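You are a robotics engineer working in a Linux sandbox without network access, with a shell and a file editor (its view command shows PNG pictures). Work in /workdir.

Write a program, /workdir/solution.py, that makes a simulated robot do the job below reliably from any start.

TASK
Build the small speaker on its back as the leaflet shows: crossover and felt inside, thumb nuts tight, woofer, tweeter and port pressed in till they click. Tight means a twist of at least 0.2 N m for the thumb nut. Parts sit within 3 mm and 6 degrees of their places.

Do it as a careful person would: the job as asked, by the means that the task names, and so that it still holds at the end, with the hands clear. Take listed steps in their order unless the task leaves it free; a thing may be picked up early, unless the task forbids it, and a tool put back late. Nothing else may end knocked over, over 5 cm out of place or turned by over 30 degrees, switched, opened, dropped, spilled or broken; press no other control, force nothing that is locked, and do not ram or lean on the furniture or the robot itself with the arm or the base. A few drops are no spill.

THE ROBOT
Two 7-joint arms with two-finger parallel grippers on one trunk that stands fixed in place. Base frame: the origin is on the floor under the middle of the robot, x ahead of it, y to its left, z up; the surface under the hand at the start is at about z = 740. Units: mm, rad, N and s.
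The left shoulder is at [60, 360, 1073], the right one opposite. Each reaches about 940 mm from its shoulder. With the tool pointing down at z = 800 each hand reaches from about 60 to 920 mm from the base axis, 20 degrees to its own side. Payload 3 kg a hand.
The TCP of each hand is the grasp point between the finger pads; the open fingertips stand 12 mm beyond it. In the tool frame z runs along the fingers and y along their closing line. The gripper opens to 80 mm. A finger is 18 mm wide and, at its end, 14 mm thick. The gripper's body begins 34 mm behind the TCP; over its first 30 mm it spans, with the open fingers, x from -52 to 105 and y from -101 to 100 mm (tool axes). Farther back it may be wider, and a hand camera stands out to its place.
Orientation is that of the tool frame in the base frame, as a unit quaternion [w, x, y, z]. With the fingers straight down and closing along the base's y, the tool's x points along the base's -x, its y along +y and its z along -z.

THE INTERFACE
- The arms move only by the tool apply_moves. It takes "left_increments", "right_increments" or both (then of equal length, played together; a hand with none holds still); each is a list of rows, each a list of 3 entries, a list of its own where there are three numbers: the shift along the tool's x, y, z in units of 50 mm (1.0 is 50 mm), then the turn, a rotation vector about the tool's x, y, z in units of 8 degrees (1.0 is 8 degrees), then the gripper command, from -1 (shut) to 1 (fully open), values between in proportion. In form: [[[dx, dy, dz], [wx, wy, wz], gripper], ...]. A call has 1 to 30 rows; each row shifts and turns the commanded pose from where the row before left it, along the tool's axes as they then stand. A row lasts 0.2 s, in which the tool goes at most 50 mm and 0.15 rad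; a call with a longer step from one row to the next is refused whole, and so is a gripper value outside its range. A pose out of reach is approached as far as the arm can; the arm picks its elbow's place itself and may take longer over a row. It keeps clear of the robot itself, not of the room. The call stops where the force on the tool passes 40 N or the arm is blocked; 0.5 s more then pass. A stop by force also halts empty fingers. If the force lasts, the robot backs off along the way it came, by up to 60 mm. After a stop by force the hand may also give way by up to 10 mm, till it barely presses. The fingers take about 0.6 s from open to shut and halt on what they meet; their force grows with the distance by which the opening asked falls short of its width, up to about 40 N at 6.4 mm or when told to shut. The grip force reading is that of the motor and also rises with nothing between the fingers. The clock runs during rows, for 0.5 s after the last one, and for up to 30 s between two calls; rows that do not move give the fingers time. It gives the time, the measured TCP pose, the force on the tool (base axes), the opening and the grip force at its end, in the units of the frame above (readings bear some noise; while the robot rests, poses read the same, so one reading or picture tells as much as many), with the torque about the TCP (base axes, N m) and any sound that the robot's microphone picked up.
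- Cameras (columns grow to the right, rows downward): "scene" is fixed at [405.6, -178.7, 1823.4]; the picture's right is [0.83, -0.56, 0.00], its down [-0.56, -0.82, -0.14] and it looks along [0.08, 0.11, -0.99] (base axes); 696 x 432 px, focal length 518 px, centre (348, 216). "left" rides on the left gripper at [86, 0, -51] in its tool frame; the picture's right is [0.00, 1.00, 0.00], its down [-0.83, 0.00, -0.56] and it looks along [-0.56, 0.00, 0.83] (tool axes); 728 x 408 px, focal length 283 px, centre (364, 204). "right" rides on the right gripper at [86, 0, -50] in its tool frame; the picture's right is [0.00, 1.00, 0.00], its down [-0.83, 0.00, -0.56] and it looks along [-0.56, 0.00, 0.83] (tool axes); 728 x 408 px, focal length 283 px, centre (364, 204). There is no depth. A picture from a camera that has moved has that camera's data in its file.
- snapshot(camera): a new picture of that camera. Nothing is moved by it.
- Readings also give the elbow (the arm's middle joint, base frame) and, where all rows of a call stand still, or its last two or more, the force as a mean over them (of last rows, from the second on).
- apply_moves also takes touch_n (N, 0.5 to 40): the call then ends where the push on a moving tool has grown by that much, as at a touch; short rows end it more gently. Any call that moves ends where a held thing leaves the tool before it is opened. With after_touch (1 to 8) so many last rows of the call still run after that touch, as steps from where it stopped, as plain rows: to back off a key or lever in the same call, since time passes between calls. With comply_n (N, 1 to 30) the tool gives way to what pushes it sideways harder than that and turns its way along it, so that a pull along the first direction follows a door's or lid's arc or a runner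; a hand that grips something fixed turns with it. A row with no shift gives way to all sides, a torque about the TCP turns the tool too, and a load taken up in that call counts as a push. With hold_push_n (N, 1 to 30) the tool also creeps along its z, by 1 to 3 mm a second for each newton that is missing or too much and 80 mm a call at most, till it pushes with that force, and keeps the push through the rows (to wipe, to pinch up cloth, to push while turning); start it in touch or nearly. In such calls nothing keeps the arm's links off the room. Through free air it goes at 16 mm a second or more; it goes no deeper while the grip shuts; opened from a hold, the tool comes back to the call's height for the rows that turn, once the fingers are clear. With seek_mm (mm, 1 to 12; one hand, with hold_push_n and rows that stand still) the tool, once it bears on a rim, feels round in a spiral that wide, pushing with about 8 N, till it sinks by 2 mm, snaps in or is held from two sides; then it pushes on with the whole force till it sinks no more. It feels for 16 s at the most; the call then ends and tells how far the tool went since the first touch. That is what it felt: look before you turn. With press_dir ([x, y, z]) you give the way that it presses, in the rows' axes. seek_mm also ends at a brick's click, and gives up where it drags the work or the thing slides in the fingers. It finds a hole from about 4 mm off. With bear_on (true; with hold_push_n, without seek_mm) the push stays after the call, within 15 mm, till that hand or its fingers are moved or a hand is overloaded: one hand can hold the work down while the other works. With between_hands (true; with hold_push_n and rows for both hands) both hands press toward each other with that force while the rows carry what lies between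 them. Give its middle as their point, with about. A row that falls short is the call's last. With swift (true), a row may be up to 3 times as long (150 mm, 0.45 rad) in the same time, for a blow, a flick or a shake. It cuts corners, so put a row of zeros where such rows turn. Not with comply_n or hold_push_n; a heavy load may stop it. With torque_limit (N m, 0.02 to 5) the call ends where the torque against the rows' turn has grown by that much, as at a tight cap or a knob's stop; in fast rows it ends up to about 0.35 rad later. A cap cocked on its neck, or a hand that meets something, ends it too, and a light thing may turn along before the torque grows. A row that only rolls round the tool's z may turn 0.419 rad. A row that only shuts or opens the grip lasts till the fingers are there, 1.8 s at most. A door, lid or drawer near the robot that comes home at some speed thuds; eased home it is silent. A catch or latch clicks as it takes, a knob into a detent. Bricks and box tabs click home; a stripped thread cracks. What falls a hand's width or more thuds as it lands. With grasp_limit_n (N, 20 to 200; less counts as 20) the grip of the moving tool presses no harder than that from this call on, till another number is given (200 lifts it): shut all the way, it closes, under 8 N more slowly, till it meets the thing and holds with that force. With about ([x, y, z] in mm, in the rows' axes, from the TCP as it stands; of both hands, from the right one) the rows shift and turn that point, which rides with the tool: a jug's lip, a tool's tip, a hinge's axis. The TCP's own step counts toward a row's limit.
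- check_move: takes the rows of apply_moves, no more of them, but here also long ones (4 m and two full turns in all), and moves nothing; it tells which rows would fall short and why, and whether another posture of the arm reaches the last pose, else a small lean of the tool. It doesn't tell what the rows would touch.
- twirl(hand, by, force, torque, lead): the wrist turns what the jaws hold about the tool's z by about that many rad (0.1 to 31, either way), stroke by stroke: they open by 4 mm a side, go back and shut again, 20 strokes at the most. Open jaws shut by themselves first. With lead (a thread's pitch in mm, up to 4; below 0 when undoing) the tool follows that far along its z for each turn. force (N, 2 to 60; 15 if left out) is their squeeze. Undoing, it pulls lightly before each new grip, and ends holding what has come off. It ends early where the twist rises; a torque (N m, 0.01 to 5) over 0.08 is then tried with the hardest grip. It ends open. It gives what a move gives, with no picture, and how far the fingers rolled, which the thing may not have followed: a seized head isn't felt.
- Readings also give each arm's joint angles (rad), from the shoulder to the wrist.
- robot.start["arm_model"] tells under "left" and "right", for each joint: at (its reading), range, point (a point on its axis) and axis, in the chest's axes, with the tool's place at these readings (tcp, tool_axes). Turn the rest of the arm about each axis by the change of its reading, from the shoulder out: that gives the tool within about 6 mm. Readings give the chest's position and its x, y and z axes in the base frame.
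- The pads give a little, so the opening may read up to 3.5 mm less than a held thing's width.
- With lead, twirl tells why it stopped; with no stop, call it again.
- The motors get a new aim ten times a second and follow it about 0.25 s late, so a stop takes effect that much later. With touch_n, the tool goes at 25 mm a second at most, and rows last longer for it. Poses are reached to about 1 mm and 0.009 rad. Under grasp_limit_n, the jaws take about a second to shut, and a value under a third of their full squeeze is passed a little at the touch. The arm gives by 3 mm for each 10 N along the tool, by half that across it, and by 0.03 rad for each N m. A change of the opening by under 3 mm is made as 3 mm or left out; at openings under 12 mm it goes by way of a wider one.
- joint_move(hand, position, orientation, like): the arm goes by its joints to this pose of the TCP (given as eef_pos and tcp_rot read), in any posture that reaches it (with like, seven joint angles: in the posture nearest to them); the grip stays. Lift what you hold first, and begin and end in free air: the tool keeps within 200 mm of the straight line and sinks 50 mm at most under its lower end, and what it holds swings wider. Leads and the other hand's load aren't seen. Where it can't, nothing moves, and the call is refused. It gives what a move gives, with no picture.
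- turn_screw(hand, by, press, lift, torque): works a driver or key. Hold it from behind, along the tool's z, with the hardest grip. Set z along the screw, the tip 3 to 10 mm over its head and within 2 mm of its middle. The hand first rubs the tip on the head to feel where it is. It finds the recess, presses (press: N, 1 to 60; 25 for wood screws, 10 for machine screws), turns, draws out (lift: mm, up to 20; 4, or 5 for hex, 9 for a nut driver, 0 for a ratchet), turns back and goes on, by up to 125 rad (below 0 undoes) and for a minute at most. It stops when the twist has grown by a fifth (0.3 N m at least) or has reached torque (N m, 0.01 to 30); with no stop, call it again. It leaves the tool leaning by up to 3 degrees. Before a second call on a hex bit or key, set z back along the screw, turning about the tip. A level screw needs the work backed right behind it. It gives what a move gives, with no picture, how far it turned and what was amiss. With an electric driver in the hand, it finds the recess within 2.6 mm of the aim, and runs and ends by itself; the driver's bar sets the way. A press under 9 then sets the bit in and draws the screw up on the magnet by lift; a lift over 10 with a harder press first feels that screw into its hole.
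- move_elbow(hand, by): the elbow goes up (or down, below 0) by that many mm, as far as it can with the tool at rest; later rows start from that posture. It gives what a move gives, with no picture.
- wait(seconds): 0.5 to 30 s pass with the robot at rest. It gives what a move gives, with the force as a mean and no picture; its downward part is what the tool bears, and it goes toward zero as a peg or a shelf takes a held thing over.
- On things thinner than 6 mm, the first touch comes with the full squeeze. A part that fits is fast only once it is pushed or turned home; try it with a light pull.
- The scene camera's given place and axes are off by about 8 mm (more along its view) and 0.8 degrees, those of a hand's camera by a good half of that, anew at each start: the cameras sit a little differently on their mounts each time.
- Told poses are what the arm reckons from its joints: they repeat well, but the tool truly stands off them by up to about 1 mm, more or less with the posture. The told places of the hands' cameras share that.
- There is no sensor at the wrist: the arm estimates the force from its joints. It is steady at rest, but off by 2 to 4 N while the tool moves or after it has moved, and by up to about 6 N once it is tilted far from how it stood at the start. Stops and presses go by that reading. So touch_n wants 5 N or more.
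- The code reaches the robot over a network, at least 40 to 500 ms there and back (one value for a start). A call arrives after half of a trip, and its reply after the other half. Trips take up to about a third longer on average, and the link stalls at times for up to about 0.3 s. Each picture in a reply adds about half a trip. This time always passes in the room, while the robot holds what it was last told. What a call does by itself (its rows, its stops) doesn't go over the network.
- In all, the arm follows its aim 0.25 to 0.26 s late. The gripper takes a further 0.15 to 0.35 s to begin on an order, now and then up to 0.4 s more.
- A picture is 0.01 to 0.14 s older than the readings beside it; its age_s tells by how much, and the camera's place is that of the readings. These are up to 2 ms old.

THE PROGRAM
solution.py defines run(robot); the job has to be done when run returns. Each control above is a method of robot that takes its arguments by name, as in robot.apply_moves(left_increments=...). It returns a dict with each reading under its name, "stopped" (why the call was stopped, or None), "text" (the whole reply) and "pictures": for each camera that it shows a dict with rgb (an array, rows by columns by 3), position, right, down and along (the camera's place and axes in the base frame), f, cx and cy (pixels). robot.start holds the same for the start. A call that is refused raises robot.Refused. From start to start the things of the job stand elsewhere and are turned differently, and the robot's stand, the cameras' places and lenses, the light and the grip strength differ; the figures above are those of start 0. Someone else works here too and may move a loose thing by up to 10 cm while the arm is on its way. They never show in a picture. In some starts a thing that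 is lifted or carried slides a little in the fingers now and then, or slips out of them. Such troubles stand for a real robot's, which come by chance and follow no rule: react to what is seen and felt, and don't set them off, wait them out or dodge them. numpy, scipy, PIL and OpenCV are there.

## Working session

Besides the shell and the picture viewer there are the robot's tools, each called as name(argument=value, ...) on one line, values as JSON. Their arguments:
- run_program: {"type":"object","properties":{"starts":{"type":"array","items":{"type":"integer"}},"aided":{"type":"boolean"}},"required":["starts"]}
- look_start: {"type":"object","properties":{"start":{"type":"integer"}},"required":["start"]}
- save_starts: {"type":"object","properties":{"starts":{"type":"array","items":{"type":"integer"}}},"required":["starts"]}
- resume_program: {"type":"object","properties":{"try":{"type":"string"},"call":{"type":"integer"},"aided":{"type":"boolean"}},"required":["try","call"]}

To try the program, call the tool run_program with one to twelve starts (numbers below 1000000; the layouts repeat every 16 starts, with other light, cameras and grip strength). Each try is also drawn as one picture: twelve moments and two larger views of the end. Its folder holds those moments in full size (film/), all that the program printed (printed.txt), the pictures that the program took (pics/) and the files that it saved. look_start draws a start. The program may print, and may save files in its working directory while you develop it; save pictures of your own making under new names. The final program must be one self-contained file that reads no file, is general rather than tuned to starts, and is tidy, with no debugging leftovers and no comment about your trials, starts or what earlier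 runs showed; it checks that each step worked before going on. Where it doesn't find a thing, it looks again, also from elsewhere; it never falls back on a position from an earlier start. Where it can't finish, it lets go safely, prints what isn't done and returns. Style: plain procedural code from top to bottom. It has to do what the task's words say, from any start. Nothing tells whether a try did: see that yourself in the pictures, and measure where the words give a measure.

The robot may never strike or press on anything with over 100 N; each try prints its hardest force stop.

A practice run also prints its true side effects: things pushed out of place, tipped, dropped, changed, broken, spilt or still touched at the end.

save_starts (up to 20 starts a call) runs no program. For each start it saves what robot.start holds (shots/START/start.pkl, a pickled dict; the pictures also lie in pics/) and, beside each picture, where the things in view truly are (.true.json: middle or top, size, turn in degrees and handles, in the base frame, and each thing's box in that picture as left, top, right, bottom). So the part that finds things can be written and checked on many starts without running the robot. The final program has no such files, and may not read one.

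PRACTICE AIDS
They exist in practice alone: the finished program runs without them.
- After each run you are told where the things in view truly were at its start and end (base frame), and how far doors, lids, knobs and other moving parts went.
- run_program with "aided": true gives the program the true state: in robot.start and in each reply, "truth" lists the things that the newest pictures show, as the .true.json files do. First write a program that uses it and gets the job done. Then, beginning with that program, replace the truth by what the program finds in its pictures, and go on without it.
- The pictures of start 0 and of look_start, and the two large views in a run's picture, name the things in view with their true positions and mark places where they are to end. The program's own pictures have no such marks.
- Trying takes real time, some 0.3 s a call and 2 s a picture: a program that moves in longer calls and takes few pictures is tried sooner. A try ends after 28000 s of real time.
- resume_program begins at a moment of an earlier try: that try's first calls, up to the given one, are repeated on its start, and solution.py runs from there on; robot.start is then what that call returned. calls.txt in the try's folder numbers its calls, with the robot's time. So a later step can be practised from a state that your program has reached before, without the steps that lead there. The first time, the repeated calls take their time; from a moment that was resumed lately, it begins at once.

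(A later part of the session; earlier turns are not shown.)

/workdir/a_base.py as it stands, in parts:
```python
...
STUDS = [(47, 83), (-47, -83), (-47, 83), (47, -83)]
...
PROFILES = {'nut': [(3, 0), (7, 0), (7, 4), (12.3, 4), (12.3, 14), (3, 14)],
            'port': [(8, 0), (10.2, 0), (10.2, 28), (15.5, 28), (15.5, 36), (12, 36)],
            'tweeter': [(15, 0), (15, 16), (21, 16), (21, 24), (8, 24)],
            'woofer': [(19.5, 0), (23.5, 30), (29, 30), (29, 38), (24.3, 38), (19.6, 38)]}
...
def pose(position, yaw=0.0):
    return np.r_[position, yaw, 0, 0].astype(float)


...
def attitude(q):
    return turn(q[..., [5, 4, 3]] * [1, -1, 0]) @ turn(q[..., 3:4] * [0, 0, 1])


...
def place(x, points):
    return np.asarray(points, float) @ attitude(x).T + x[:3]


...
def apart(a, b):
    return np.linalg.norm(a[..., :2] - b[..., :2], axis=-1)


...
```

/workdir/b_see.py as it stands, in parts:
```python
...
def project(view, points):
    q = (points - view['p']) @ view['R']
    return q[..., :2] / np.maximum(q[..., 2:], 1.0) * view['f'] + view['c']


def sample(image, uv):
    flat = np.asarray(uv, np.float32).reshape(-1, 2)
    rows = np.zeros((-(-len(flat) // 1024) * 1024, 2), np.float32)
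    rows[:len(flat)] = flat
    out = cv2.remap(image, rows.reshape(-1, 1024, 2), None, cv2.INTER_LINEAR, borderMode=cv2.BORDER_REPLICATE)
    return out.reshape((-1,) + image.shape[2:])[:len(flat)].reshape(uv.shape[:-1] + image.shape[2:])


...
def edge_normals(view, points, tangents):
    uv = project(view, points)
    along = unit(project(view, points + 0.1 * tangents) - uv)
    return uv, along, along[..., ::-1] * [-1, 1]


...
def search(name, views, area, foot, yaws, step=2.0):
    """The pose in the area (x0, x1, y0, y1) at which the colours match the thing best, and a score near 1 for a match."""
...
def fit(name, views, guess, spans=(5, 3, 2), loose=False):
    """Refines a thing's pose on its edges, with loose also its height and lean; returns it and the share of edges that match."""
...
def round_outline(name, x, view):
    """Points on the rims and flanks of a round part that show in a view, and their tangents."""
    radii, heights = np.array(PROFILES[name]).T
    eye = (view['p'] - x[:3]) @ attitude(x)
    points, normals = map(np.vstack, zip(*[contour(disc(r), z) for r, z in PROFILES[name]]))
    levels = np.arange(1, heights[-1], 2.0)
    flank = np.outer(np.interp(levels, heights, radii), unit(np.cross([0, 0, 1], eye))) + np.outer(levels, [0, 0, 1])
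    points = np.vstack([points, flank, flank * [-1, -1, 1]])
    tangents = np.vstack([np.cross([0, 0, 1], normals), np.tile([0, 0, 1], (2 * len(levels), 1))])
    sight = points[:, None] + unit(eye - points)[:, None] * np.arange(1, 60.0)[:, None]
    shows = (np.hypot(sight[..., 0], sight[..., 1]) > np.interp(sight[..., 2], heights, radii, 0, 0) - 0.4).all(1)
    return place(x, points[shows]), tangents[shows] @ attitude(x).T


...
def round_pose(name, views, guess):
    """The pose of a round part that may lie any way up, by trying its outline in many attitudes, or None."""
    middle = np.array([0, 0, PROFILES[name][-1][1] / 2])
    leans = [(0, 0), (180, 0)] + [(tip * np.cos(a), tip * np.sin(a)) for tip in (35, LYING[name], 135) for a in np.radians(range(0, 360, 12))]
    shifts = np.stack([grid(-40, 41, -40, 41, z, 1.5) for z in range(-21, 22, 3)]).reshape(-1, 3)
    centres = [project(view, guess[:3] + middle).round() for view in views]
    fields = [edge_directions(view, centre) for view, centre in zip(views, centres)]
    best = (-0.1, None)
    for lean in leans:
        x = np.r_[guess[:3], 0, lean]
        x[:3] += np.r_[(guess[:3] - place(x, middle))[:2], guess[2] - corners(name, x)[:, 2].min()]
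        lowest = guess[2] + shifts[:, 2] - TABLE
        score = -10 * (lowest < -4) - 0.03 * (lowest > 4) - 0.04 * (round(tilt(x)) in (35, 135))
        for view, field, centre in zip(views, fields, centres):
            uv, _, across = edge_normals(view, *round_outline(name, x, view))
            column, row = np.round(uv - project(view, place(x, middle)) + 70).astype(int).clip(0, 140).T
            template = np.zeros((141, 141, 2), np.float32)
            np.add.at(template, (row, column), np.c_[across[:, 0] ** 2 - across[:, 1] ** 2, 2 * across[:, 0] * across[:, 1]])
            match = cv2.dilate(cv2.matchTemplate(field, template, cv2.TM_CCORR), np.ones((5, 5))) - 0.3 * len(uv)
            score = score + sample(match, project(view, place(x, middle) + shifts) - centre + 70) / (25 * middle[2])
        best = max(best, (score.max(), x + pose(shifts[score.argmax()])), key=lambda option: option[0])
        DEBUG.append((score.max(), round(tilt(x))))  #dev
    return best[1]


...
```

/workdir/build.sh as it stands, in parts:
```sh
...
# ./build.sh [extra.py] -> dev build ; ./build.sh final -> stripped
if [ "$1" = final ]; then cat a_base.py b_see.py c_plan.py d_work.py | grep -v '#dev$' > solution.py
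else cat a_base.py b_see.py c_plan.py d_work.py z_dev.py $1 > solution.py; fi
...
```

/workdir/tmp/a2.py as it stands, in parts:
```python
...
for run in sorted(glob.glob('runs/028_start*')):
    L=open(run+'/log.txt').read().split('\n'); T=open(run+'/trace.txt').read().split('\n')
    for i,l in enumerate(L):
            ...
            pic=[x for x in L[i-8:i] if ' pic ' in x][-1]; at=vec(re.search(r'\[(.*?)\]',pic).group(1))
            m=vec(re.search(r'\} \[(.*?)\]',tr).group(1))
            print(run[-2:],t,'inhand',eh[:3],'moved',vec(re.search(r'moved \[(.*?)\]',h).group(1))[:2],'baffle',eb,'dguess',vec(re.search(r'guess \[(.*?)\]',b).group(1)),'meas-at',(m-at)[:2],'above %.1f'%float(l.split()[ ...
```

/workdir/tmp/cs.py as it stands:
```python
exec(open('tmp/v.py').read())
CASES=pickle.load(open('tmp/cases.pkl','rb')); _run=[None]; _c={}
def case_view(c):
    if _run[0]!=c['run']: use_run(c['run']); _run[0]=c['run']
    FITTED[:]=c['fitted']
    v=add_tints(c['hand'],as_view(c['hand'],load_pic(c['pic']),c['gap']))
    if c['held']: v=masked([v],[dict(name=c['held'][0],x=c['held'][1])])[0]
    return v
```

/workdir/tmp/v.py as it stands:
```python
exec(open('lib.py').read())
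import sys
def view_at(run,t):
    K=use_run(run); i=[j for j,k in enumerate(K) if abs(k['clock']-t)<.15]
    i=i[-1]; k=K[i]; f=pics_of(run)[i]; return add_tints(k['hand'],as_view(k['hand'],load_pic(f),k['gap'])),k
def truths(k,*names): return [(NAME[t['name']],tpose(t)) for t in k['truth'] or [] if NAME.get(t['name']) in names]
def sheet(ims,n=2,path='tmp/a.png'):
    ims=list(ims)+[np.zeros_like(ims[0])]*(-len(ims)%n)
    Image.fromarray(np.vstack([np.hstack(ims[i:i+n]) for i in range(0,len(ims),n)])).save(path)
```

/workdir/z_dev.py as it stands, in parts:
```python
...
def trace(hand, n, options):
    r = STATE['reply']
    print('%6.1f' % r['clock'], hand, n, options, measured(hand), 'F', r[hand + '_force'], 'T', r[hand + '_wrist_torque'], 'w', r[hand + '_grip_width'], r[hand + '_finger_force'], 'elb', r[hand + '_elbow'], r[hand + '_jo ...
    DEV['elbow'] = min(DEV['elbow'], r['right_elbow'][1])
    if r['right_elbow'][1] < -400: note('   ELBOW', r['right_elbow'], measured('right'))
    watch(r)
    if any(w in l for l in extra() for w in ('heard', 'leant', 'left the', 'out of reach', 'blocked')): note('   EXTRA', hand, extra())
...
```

View /workdir/tmp/a.png

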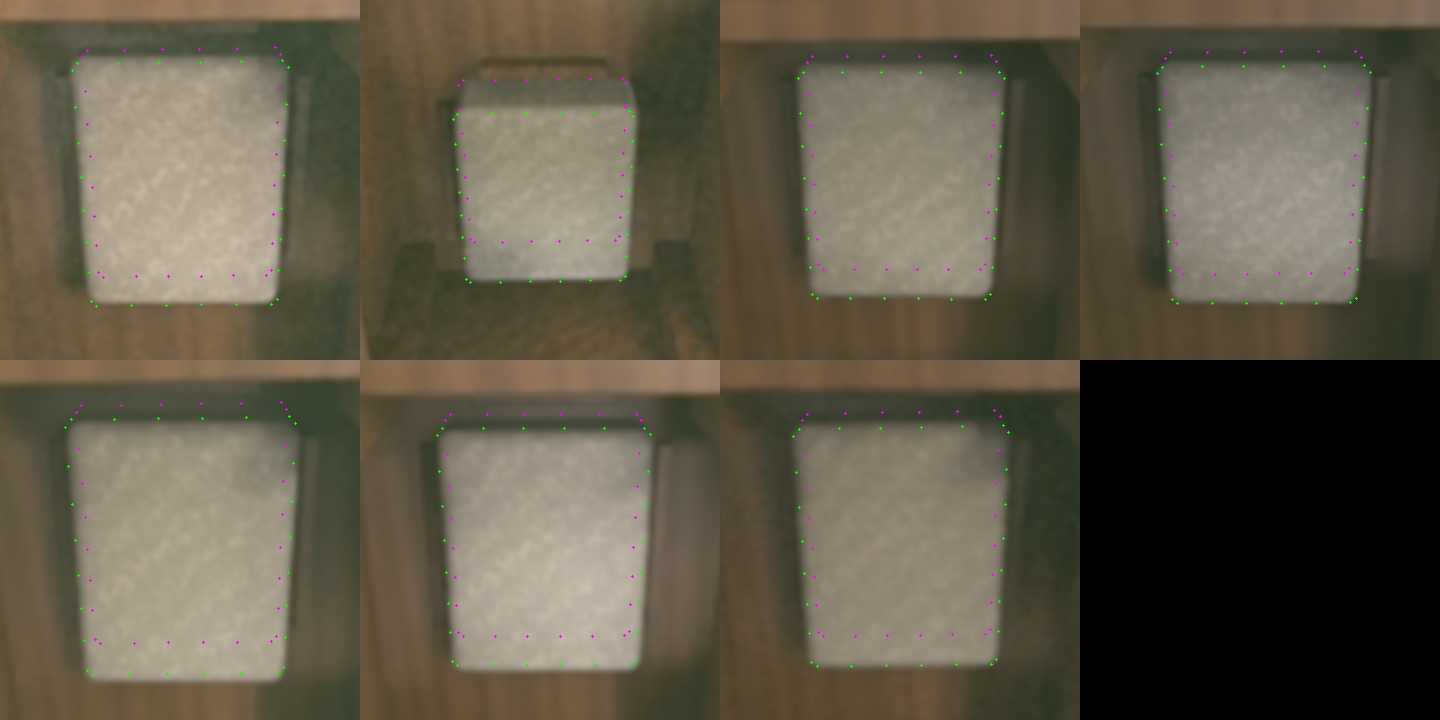

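```bash
cd /workdir && awk '$1>1110 && $1<1125' runs/028_start48/log.txt | cut -c1-200;  awk '$1>160 && $1<190' runs/028_start48/log.txt | cut -c1-200; cat > tmp/a1.py <<'E'
exec(open('tmp/v.py').read())
ims=[]
for run,t in (('runs/028_start48',173.1),('runs/028_start48',184.4),('runs/028_start48',1121.7),('runs/028_start57',329.5)):
    v,k=view_at(run,t); im=(255*(np.clip(v['image'],0,255)/255.)**.7).astype(np.uint8).copy()
    print([t for t in k['truth'] if t['name'] in('felt block','port tube')])
    ims.append(im)
sheet(ims)
E
python tmp/a1.py
```

```text
1112.7 hover right [376.  70. 782.  55.   0.   0.] 1 err [-0.9 -0.2  0.2  0.2  0.2 -0. ] elbow [152.9, -244.1, 1364.0]
1117.0    pic 158 right [376.  70. 812.  55.   0.   0.]
1117.0 find port [375.   70.3 740.    0. ] from guess [-1.   0.3  0.   0. ] score 0.70 match 0.53 err [0.  0.3 0.  0. ] tilt 0
1121.7 picked port right [375.   70.3 782.   55.   -0.   -0. ] err [-0.3 -0.2 -0.7  0.2 -0.1  0.1] width 29.4 [1.4, 0.9, 1.9]
1121.7    pic 159 right [375.   70.3 782.   55.   -0.   -0. ]
1121.7 in hand port [373.5  69.8 740.5   0.    0.    0. ] moved [-0.6 -0.7  0.   0.   0.   0. ] match 0.25 err [-0.5 -0.2  0.5  0. ] tilt 0
1121.7 TROUBLE port the port sits badly in the fingers
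 164.5 picked felt right [594.3  97.4 768.   65.4  -0.   -0. ] err [-0.2 -0.6 -2.1 -0.3  0.2 -0.1] width 55.2 [0.9, 0.2, 2.3]
 164.5    pic 14 right [594.3  97.4 768.   65.4  -0.   -0. ]
 164.5 in hand felt [593.8  97.6 740.5 155.5   0.    0. ] moved [0.1 0.5 0.  0.1 0.  0. ] match 0.71 err [-0.2  0.6  0.5 -0.5] tilt 0
 171.4 hover right [571.7 -91.  777.7   0.2  -0.   -0. ] 2 err [-1.  -0.3 -1.4  0.3  0.1 -0.2] elbow [216.9, -275.0, 1346.1]
 173.1    pic 15 right [571.7 -91.  877.7   0.2  -0.   -0. ]
 173.1 in hand felt [571.1 -91.  850.9  90.1   0.    0. ] moved [-0.   0.1  0.  -0.2  0.   0. ] match 0.84 err [0.1 1.  0.9 0.1] tilt 0
 173.1 find cabinet [615.6 -90.8 740.  270.3] from guess [-0.6 -0.1  0.   0.1] score 0.30 match 0.82 err [ 0.6  0.3  0.  -0.7] tilt 0
 184.4 hover right [590.6 -90.9 960.    0.3  -0.   -0. ] 1 err [-0.5 -0.7 -0.4  0.  -0.1 -0.1] elbow [203.0, -282.8, 1355.9]
 184.4    pic 16 right [590.6 -90.9 960.    0.3  -0.   -0. ]
 184.4 find cabinet [616.  -90.5 740.  270.3] from guess [ 0.4  0.2  0.  -0.1] score 0.51 match 0.59 err [ 1.   0.6  0.  -0.7] tilt 0
 184.4 find felt [568.8 -88.9 752.  270.6] from guess [-3.1  1.9  0.   0.4] score 0.01 match 0.38 err [ -21.2   14.1 -182.     0.6] tilt 1
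 184.4 CONFIRM felt None [ -18.    12.3 -182.     0.3] tilt 1
 184.4 TROUBLE felt the felt is not in its place
 187.9    MOVED felt block [ 590. -103.  947.] -> [576. -74. 773.] yaw -90.0 105.0 tilt 180 hands [ 429.8  379.7 1050.1] [ 568.3 -370.3 1029.5]
 187.9    EXTRA right ['heard: thud']
[{'name': 'felt block', 'centre': [571.0, -92.0, 863.0], 'size': [56.0, 66.0, 26.0], 'yaw': -90.0, 'tilt': 0, 'foot_top_z': [850.0, 877.0]}, {'name': 'port tube', 'centre': [375.0, 70.0, 758.0], 'size': [31.0, 31.0, 36.0], 'yaw': 104.0, 'tilt': 0, 'foot_top_z': [740.0, 776.0]}]
[{'name': 'felt block', 'centre': [590.0, -103.0, 947.0], 'size': [56.0, 66.0, 26.0], 'yaw': -90.0, 'tilt': 1, 'foot_top_z': [933.0, 961.0]}, {'name': 'port tube', 'centre': [375.0, 70.0, 758.0], 'size': [31.0, 31.0, 36.0], 'yaw': 104.0, 'tilt': 0, 'foot_top_z': [740.0, 776.0]}]
[{'name': 'felt block', 'centre': [569.0, -74.0, 765.0], 'size': [56.0, 66.0, 26.0], 'yaw': 72.0, 'tilt': 180, 'foot_top_z': [752.0, 778.0]}, {'name': 'port tube', 'centre': [374.0, 70.0, 758.0], 'size': [31.0, 31.0, 36.0], 'yaw': 104.0, 'tilt': 0, 'foot_top_z': [740.0, 776.0]}]
[{'name': 'felt block', 'centre': [563.0, -111.0, 765.0], 'size': [56.0, 66.0, 26.0], 'yaw': 92.0, 'tilt': 0, 'foot_top_z': [752.0, 778.0]}, {'name': 'port tube', 'centre': [450.0, 47.0, 758.0], 'size': [31.0, 31.0, 36.0], 'yaw': 4.0, 'tilt': 0, 'foot_top_z': [740.0, 776.0]}]
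```

View /workdir/tmp/a.png

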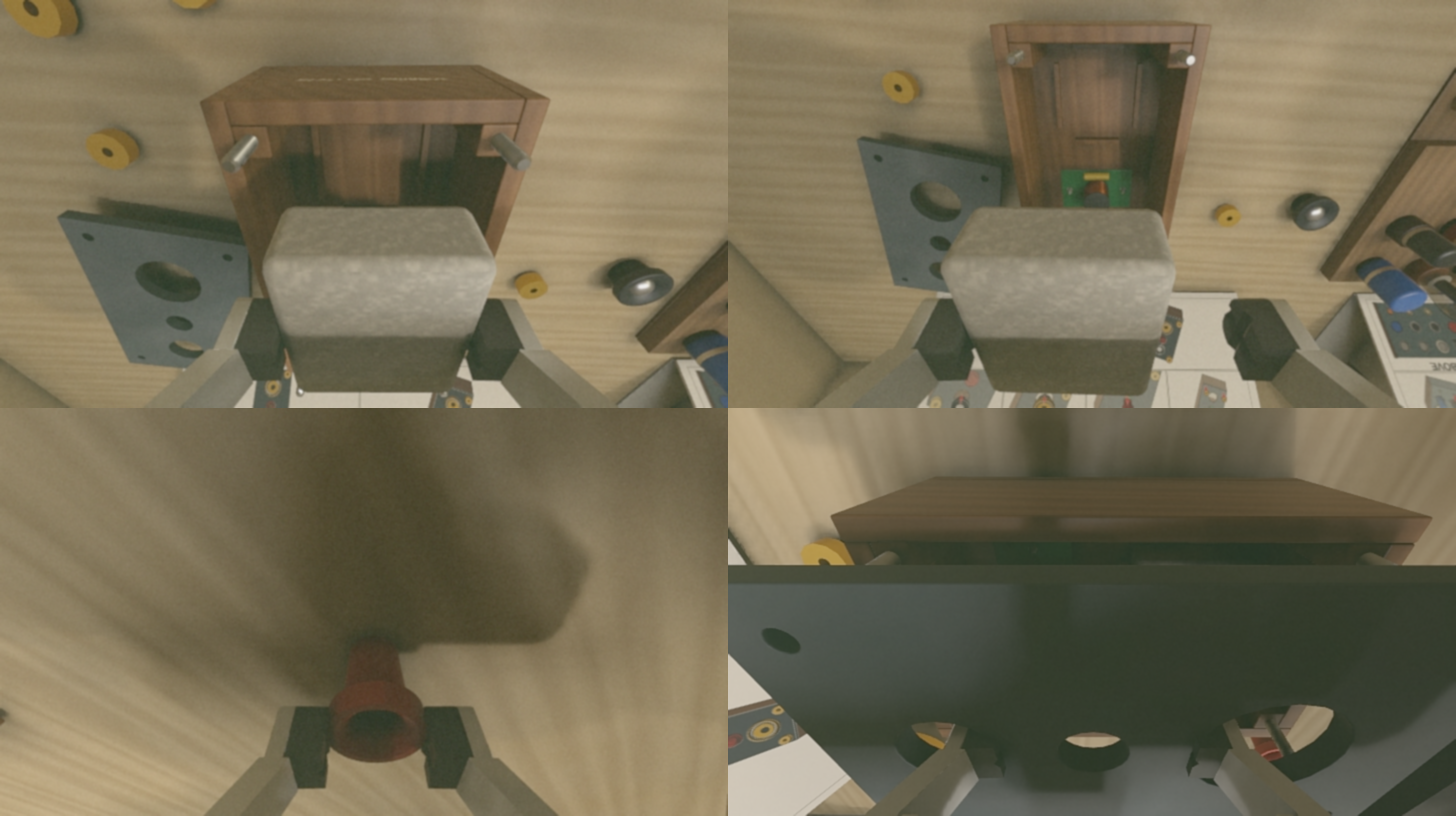

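```bash
cd /workdir && cp b_see.py tmp/b_see_bak.py && python - <<'E'
s=open('b_see.py').read()
s=s.replace("    return place(x, points[shows]), tangents[shows] @ attitude(x).T\n","    return points[shows], tangents[shows]\n")
s=s.replace("""            uv, _, across = edge_normals(view, *round_outline(name, x, view))
""","""            points, tangents = round_outline(name, x, view)
            uv, _, across = edge_normals(view, place(x, points), tangents @ attitude(x).T)
""")
open('b_see.py','w').write(s)
E
cat > tmp/a4.py <<'E'
exec(open('tmp/cs.py').read())
import collections
PROFILES['stud']=[(2.9,1),(2.9,11),(2.1,12)]
o0=outline
def o1(name,x,view):
    p,t=round_outline(name,x,view); k=sample(view['open'],project(view,place(x,p)))>.99
    if name=='stud': k&=p[:,2]>1.5
    return p[k],t[k]
R=collections.defaultdict(list); ims=[]
for c in CASES:
    name=c['name']
    if name=='baffle' and c['held'] and c['held'][0]=='nut':
        v=case_view(c); outline=o0; b=fit('baffle',[v],c['guess'],(8,5,3,2))[0]
        studs=place(b,[(*s,9) for s in STUDS]); j=apart(studs,v['tcp']).argmin(); outline=o1
        x,m=fit('stud',[v],pose(studs[j]),(6,3,2))
        ts=place(c['cab'][0],(*STUDS[j],87)) if c['cab'] else None
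        if apart(ts,x)>20: ts=place(c['cab'][0],(-STUDS[j][0],-STUDS[j][1],87))
        print(c['run'][-2:],c['clock'],'stud-baffle',(x[:3]-studs[j])[:2],'%.2f'%m,'stud-true',(x[:3]-ts)[:2],'baffle-true',(studs[j]-ts)[:2])
        im=(255*(np.clip(v['image'],0,255)/255.)**.7).astype(np.uint8); u=project(v,x[:3]+[0,0,6]).astype(int); S=4
        big=cv2.resize(im,None,fx=S,fy=S,interpolation=cv2.INTER_CUBIC)
        for p in project(v,place(x,o1('stud',x,v)[0])): cv2.circle(big,tuple(((p+.5)*S).astype(int)),1,(255,0,255),-1)
        ims.append(big[(u[1]-28)*S:(u[1]+28)*S,(u[0]-20)*S:(u[0]+20)*S])
    if name not in PROFILES or apart(c['guess'],c['true'])>8 or c['tilt']>1: continue
    v=case_view(c); r=[]
    for outline in (o0,o1):
        x,m=fit(name,[v],c['guess'],(8,5,3,2) if c['kind']=='find' else (5,3,2)); d=(x-c['true'])[:3]@v['tool']; r+=[*d[:2],m]
    R[c['kind'],name,c['guess'][2]>800].append(r)
for k in sorted(R):
    a=np.array(R[k]); print(k,len(a),'mean',a.mean(0),'sd',a.std(0),'min match',a[:,[2,5]].min(0))
sheet(ims,9)
E
python tmp/a4.py
```

```text
48 410.9 stud-baffle [-0.87 -0.64] 0.71 stud-true [0.34 0.33] baffle-true [1.21 0.97]
48 629.1 stud-baffle [0.37 0.67] 0.71 stud-true [-0.14 -0.24] baffle-true [-0.51 -0.91]
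48 785.2 stud-baffle [-0.05  1.01] 0.50 stud-true [-0.13  1.75] baffle-true [-0.07  0.74]
48 970.2 stud-baffle [-0.86  0.55] 0.50 stud-true [-0.75  0.36] baffle-true [ 0.11 -0.18]
49 200.0 stud-baffle [-1.68  0.78] 0.68 stud-true [0.67 0.21] baffle-true [ 2.36 -0.56]
51 322.9 stud-baffle [1.   0.87] 0.76 stud-true [0.03 1.32] baffle-true [-0.97  0.45]
51 487.1 stud-baffle [-0.07  0.07] 0.65 stud-true [-1.44  0.44] baffle-true [-1.38  0.37]
51 627.4 stud-baffle [0.33 0.15] 0.74 stud-true [-0.32  0.42] baffle-true [-0.65  0.27]
51 773.4 stud-baffle [-0.44  2.78] 0.47 stud-true [-0.78  2.61] baffle-true [-0.33 -0.17]
57 581.2 stud-baffle [-0.86  0.6 ] 0.76 stud-true [ 0.48 -1.28] baffle-true [ 1.34 -1.88]
57 753.1 stud-baffle [-0.1  -0.24] 0.68 stud-true [ 0.58 -1.51] baffle-true [ 0.68 -1.28]
57 1240.0 stud-baffle [-0.05  0.31] 0.74 stud-true [-0.07  0.13] baffle-true [-0.02 -0.18]
57 1462.9 stud-baffle [0.69 0.29] 0.65 stud-true [ 0.99 -0.66] baffle-true [ 0.3  -0.95]
60 357.1 stud-baffle [-0.36  0.58] 0.79 stud-true [-0.71  0.32] baffle-true [-0.36 -0.26]
60 516.3 stud-baffle [-0.35  0.75] 0.79 stud-true [-0.92 -0.36] baffle-true [-0.58 -1.11]
60 713.5 stud-baffle [0.25 0.7 ] 0.91 stud-true [-0.2   1.22] baffle-true [-0.45  0.53]
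60 873.9 stud-baffle [-1.47 -0.54] 0.50 stud-true [-0.17 -0.4 ] baffle-true [1.3  0.13]
61 418.1 stud-baffle [ 2.07 -0.18] 0.71 stud-true [-0.09  1.26] baffle-true [-2.17  1.45]
61 604.8 stud-baffle [0.01 0.08] 0.74 stud-true [0.56 1.46] baffle-true [0.56 1.38]
61 801.1 stud-baffle [0.28 0.66] 0.47 stud-true [-0.48  2.27] baffle-true [-0.76  1.61]
61 1027.7 stud-baffle [-1.23  1.21] 0.31 stud-true [-0.98  3.71] baffle-true [0.25 2.5 ]
62 554.4 stud-baffle [-0.03 -0.43] 0.71 stud-true [0.31 0.87] baffle-true [0.34 1.3 ]
62 796.5 stud-baffle [0.78 0.46] 0.79 stud-true [-0.23  0.6 ] baffle-true [-1.01  0.14]
62 975.0 stud-baffle [ 1.15 -0.16] 0.68 stud-true [0.08 0.61] baffle-true [-1.07  0.77]
62 1149.3 stud-baffle [0.17 0.02] 0.62 stud-true [-0.41  0.86] baffle-true [-0.57  0.84]
('find', 'nut', np.False_) 36 mean [ 0.04  0.39  0.76 -0.14  0.31  0.89] sd [1.07 0.61 0.08 0.7  0.5  0.16] min match [0.56 0.48]
('find', 'nut', np.True_) 26 mean [-0.12  0.06  0.78 -0.09  0.04  0.94] sd [0.51 0.42 0.02 0.5  0.42 0.02] min match [0.73 0.91]
('find', 'port', np.False_) 9 mean [-0.1   0.14  0.8  -0.13  0.13  0.71] sd [0.55 0.43 0.06 0.51 0.42 0.05] min match [0.72 0.63]
('find', 'tweeter', np.False_) 13 mean [0.12 0.07 0.63 1.14 0.   0.45] sd [0.6  0.44 0.15 0.82 0.43 0.08] min match [0.42 0.37]
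('find', 'woofer', np.False_) 10 mean [-0.37  0.06  0.79 -0.43  0.05  0.57] sd [0.67 0.4  0.1  0.55 0.39 0.06] min match [0.56 0.52]
('hand', 'nut', np.False_) 28 mean [-0.17  0.2   0.76 -0.1   0.2   0.94] sd [0.79 0.47 0.05 0.68 0.48 0.04] min match [0.62 0.84]
('hand', 'nut', np.True_) 25 mean [-0.01  0.1   0.7   0.03  0.09  0.92] sd [0.91 0.38 0.05 0.82 0.38 0.04] min match [0.62 0.84]
('hand', 'port', np.False_) 7 mean [-0.35 -0.06  0.65 -0.2   0.04  0.58] sd [0.44 0.2  0.11 0.44 0.26 0.1 ] min match [0.48 0.44]
('hand', 'port', np.True_) 6 mean [0.1  0.5  0.84 0.17 0.54 0.59] sd [0.41 0.22 0.04 0.44 0.18 0.03] min match [0.77 0.56]
('hand', 'tweeter', np.False_) 8 mean [ 0.26 -0.    0.56  0.76 -0.01  0.34] sd [0.68 0.5  0.08 0.77 0.61 0.04] min match [0.38 0.28]
('hand', 'tweeter', np.True_) 6 mean [ 0.57 -0.06  0.52  1.49 -0.09  0.33] sd [0.86 0.65 0.11 0.84 0.71 0.06] min match [0.31 0.25]
('hand', 'woofer', np.False_) 8 mean [-0.22  0.09  0.69 -0.2   0.12  0.49] sd [0.43 0.39 0.07 0.38 0.38 0.03] min match [0.51 0.45]
('hand', 'woofer', np.True_) 8 mean [0.09 0.51 0.67 0.1  0.5  0.49] sd [0.65 0.39 0.07 0.62 0.42 0.04] min match [0.5  0.41]
```

View /workdir/tmp/a.png

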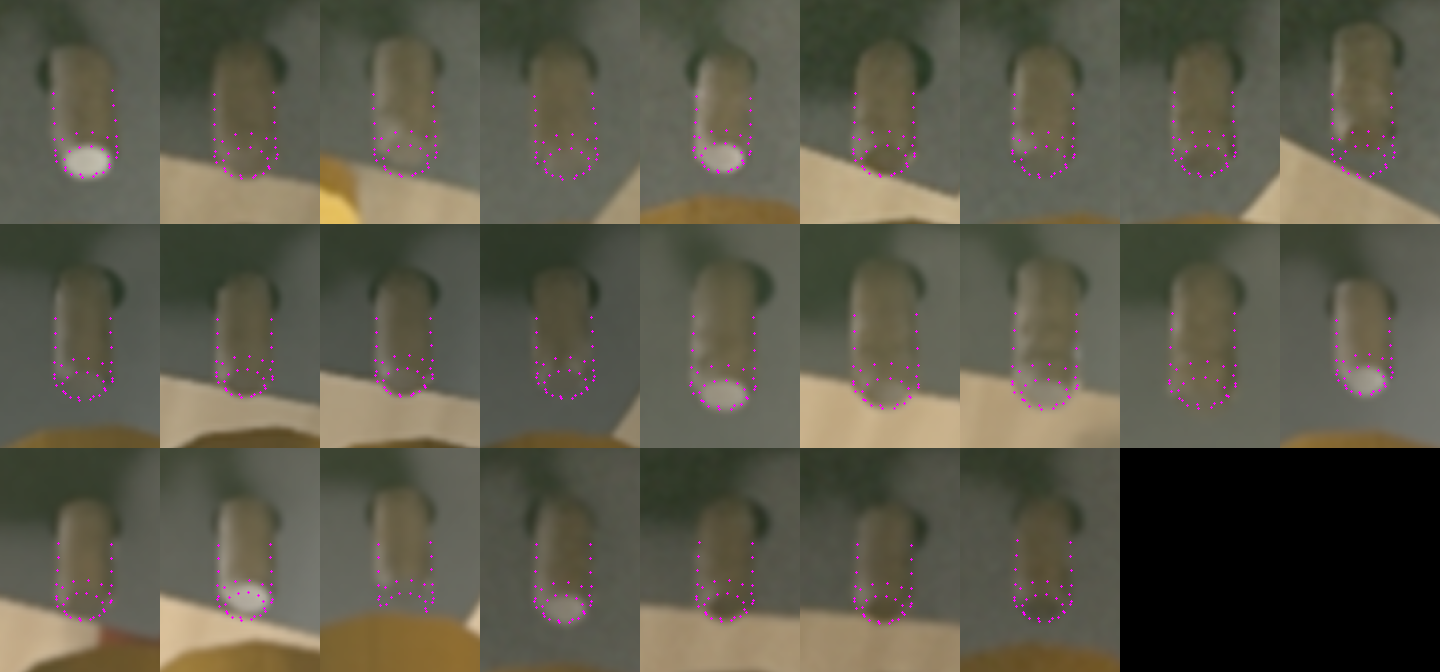

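```bash
cd /workdir && cat > tmp/a4.py <<'E'
exec(open('tmp/cs.py').read())
import re
def vec(s): return np.array([float(v) for v in s.replace(',',' ').split()])
PROFILES['stud']=[(2.9,0),(2.9,10.8),(2.1,11.8)]
o0=outline
def o1(name,x,view):
    p,t=round_outline(name,x,view); k=sample(view['open'],project(view,place(x,p)))>.99
    return p[k],t[k]
ims=[]
for c in CASES:
    name=c['name']
    if name=='baffle' and c['held'] and c['held'][0]=='nut':
        h=c['held']; c['held']=None; v=case_view(c); outline=o1; nut=fit('nut',[v],h[1])[0]; c['held']=h
        v=case_view(c); outline=o0; b=fit('baffle',[v],c['guess'],(8,5,3,2))[0]
        studs=place(b,[(*s,9) for s in STUDS]); j=apart(studs,v['tcp']).argmin(); outline=o1
        x,m=fit('stud',[v],pose(studs[j]),(5,3,2))
        L=[l for l in open(c['run']+'/log.txt') if 'set in' in l and float(l.split()[0])>c['clock']][0]; t=float(L.split()[0])
        T=[l for l in open(c['run']+'/trace.txt') if c['clock']<float(l.split()[0])<=t+.01]
        ms=[vec(re.search(r'\} \[(.*?)\]',l).group(1)) for l in T]
        target=v['tcp']+studs[j]-h[1][:3]
        print(c['run'][-2:],c['clock'],'seek' if float(L.split()[4])>3 else '    ','stud-baffle',(x[:3]-studs[j])[:2],'%.2f'%m,'nut',(nut-h[1])[:2],'arm first',(ms[0][:3]-target)[:2],'last',(ms[-1][:3]-target)[:2],'total',(ms[-1][:3]+nut[:3]-v['tcp']-x[:3])[:2], '%.1f'%np.hypot(*(ms[-1][:3]+nut[:3]-v['tcp']-x[:3])[:2]))
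        im=(255*(np.clip(v['image'],0,255)/255.)**.7).astype(np.uint8); u=project(v,x[:3]+[0,0,6]).astype(int); S=4
        big=cv2.resize(im,None,fx=S,fy=S,interpolation=cv2.INTER_CUBIC)
        for p in project(v,place(x,o1('stud',x,v)[0])): cv2.circle(big,tuple(((p+.5)*S).astype(int)),1,(255,0,255),-1)
        ims.append(big[(u[1]-28)*S:(u[1]+28)*S,(u[0]-20)*S:(u[0]+20)*S])
sheet(ims,9)
E
python tmp/a4.py
```

```text
48 410.9 seek stud-baffle [-0.82 -0.44] 0.66 nut [ 0.08 -0.27] arm first [ 0.6  -0.07] last [0.4  0.33] total [1.3  0.51] 1.4
48 629.1      stud-baffle [0.35 0.86] 0.75 nut [-0.06 -0.02] arm first [-0.24  0.05] last [-0.24  0.25] total [-0.65 -0.64] 0.9
48 785.2 seek stud-baffle [-0.05  0.99] 0.50 nut [0.05 0.03] arm first [0.95 0.28] last [0.35 0.58] total [ 0.45 -0.38] 0.6
48 970.2      stud-baffle [-0.58 -0.32] 0.39 nut [-0.04  0.01] arm first [0.17 0.1 ] last [-0.13 -0.3 ] total [0.41 0.03] 0.4
49 200.0 seek stud-baffle [-1.68  0.96] 0.64 nut [ 0.01 -0.06] arm first [-0.95 -0.14] last [-0.65 -0.24] total [ 1.03 -1.26] 1.6
51 322.9      stud-baffle [0.91 0.98] 0.68 nut [-0.   -0.07] arm first [-0.14  0.42] last [0.26 0.32] total [-0.65 -0.73] 1.0
51 487.1      stud-baffle [ 0.02 -0.37] 0.57 nut [ 0.01 -0.11] arm first [-0.04 -0.02] last [-0.14  0.08] total [-0.15  0.35] 0.4
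51 627.4      stud-baffle [0.33 0.4 ] 0.77 nut [0.05 0.06] arm first [-0.66  0.6 ] last [0.14 0.3 ] total [-0.14 -0.04] 0.1
51 773.4 seek stud-baffle [-0.   -0.28] 0.77 nut [0.02 0.12] arm first [-0.12  1.52] last [-0.42  1.32] total [-0.4   1.72] 1.8
57 581.2 seek stud-baffle [-0.85  0.49] 0.75 nut [-0.09  0.12] arm first [ 0.26 -1.86] last [-0.24 -1.86] total [ 0.52 -2.23] 2.3
57 753.1 seek stud-baffle [-0.06 -0.1 ] 0.68 nut [-0.08  0.28] arm first [ 0.62 -0.52] last [0.52 0.08] total [0.5  0.46] 0.7
57 1240.0      stud-baffle [-0.08  0.55] 0.75 nut [-0.04  0.3 ] arm first [-0.41 -0.1 ] last [ 0.19 -0.4 ] total [ 0.23 -0.65] 0.7
57 1462.9 seek stud-baffle [0.85 0.16] 0.73 nut [0.02 0.19] arm first [ 0.02 -0.25] last [-0.58  0.15] total [-1.4   0.17] 1.4
60 357.1 seek stud-baffle [-0.35  0.83] 0.75 nut [ 0.03 -0.15] arm first [0.85 0.28] last [0.05 0.68] total [ 0.43 -0.31] 0.5
60 516.3 seek stud-baffle [-0.31  0.99] 0.77 nut [ 0.01 -0.26] arm first [ 0.34 -0.42] last [-0.46  0.18] total [-0.13 -1.07] 1.1
60 713.5      stud-baffle [0.2 0.9] 0.84 nut [-0.06 -0.03] arm first [1.13 0.14] last [0.33 0.44] total [ 0.07 -0.49] 0.5
60 873.9      stud-baffle [-1.46 -0.98] 0.50 nut [ 0.06 -0.17] arm first [-1.34  0.77] last [-2.04  0.37] total [-0.52  1.17] 1.3
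61 418.1 seek stud-baffle [2.12 0.02] 0.70 nut [ 0.15 -0.22] arm first [1.22 3.4 ] last [1.92 3.7 ] total [-0.05  3.46] 3.5
61 604.8      stud-baffle [0.03 0.19] 0.70 nut [ 0.07 -0.18] arm first [-0.33 -0.58] last [-0.43 -0.58] total [-0.39 -0.95] 1.0
61 801.1      stud-baffle [ 0.32 -0.37] 0.57 nut [ 0.03 -0.22] arm first [-0.03 -0.22] last [ 0.27 -0.12] total [-0.02  0.03] 0.0
61 1027.7      stud-baffle [-1.19  1.04] 0.38 nut [ 0.1  -0.13] arm first [0.08 0.3 ] last [-0.72 -0.3 ] total [ 0.57 -1.47] 1.6
62 554.4 seek stud-baffle [-0.03 -0.2 ] 0.64 nut [0.02 0.01] arm first [-0.05  0.9 ] last [-0.45 -0.2 ] total [-0.41  0.01] 0.4
62 796.5      stud-baffle [0.73 0.59] 0.77 nut [-0.04  0.19] arm first [-0.12 -0.54] last [ 0.28 -0.14] total [-0.5  -0.53] 0.7
62 975.0 seek stud-baffle [1.13 0.13] 0.73 nut [ 0.08 -0.12] arm first [-0.88  0.65] last [-0.38  0.75] total [-1.43  0.5 ] 1.5
62 1149.3      stud-baffle [0.08 0.23] 0.64 nut [-0.08  0.1 ] arm first [-0.4  -0.57] last [ 0.3  -0.57] total [ 0.14 -0.7 ] 0.7
```

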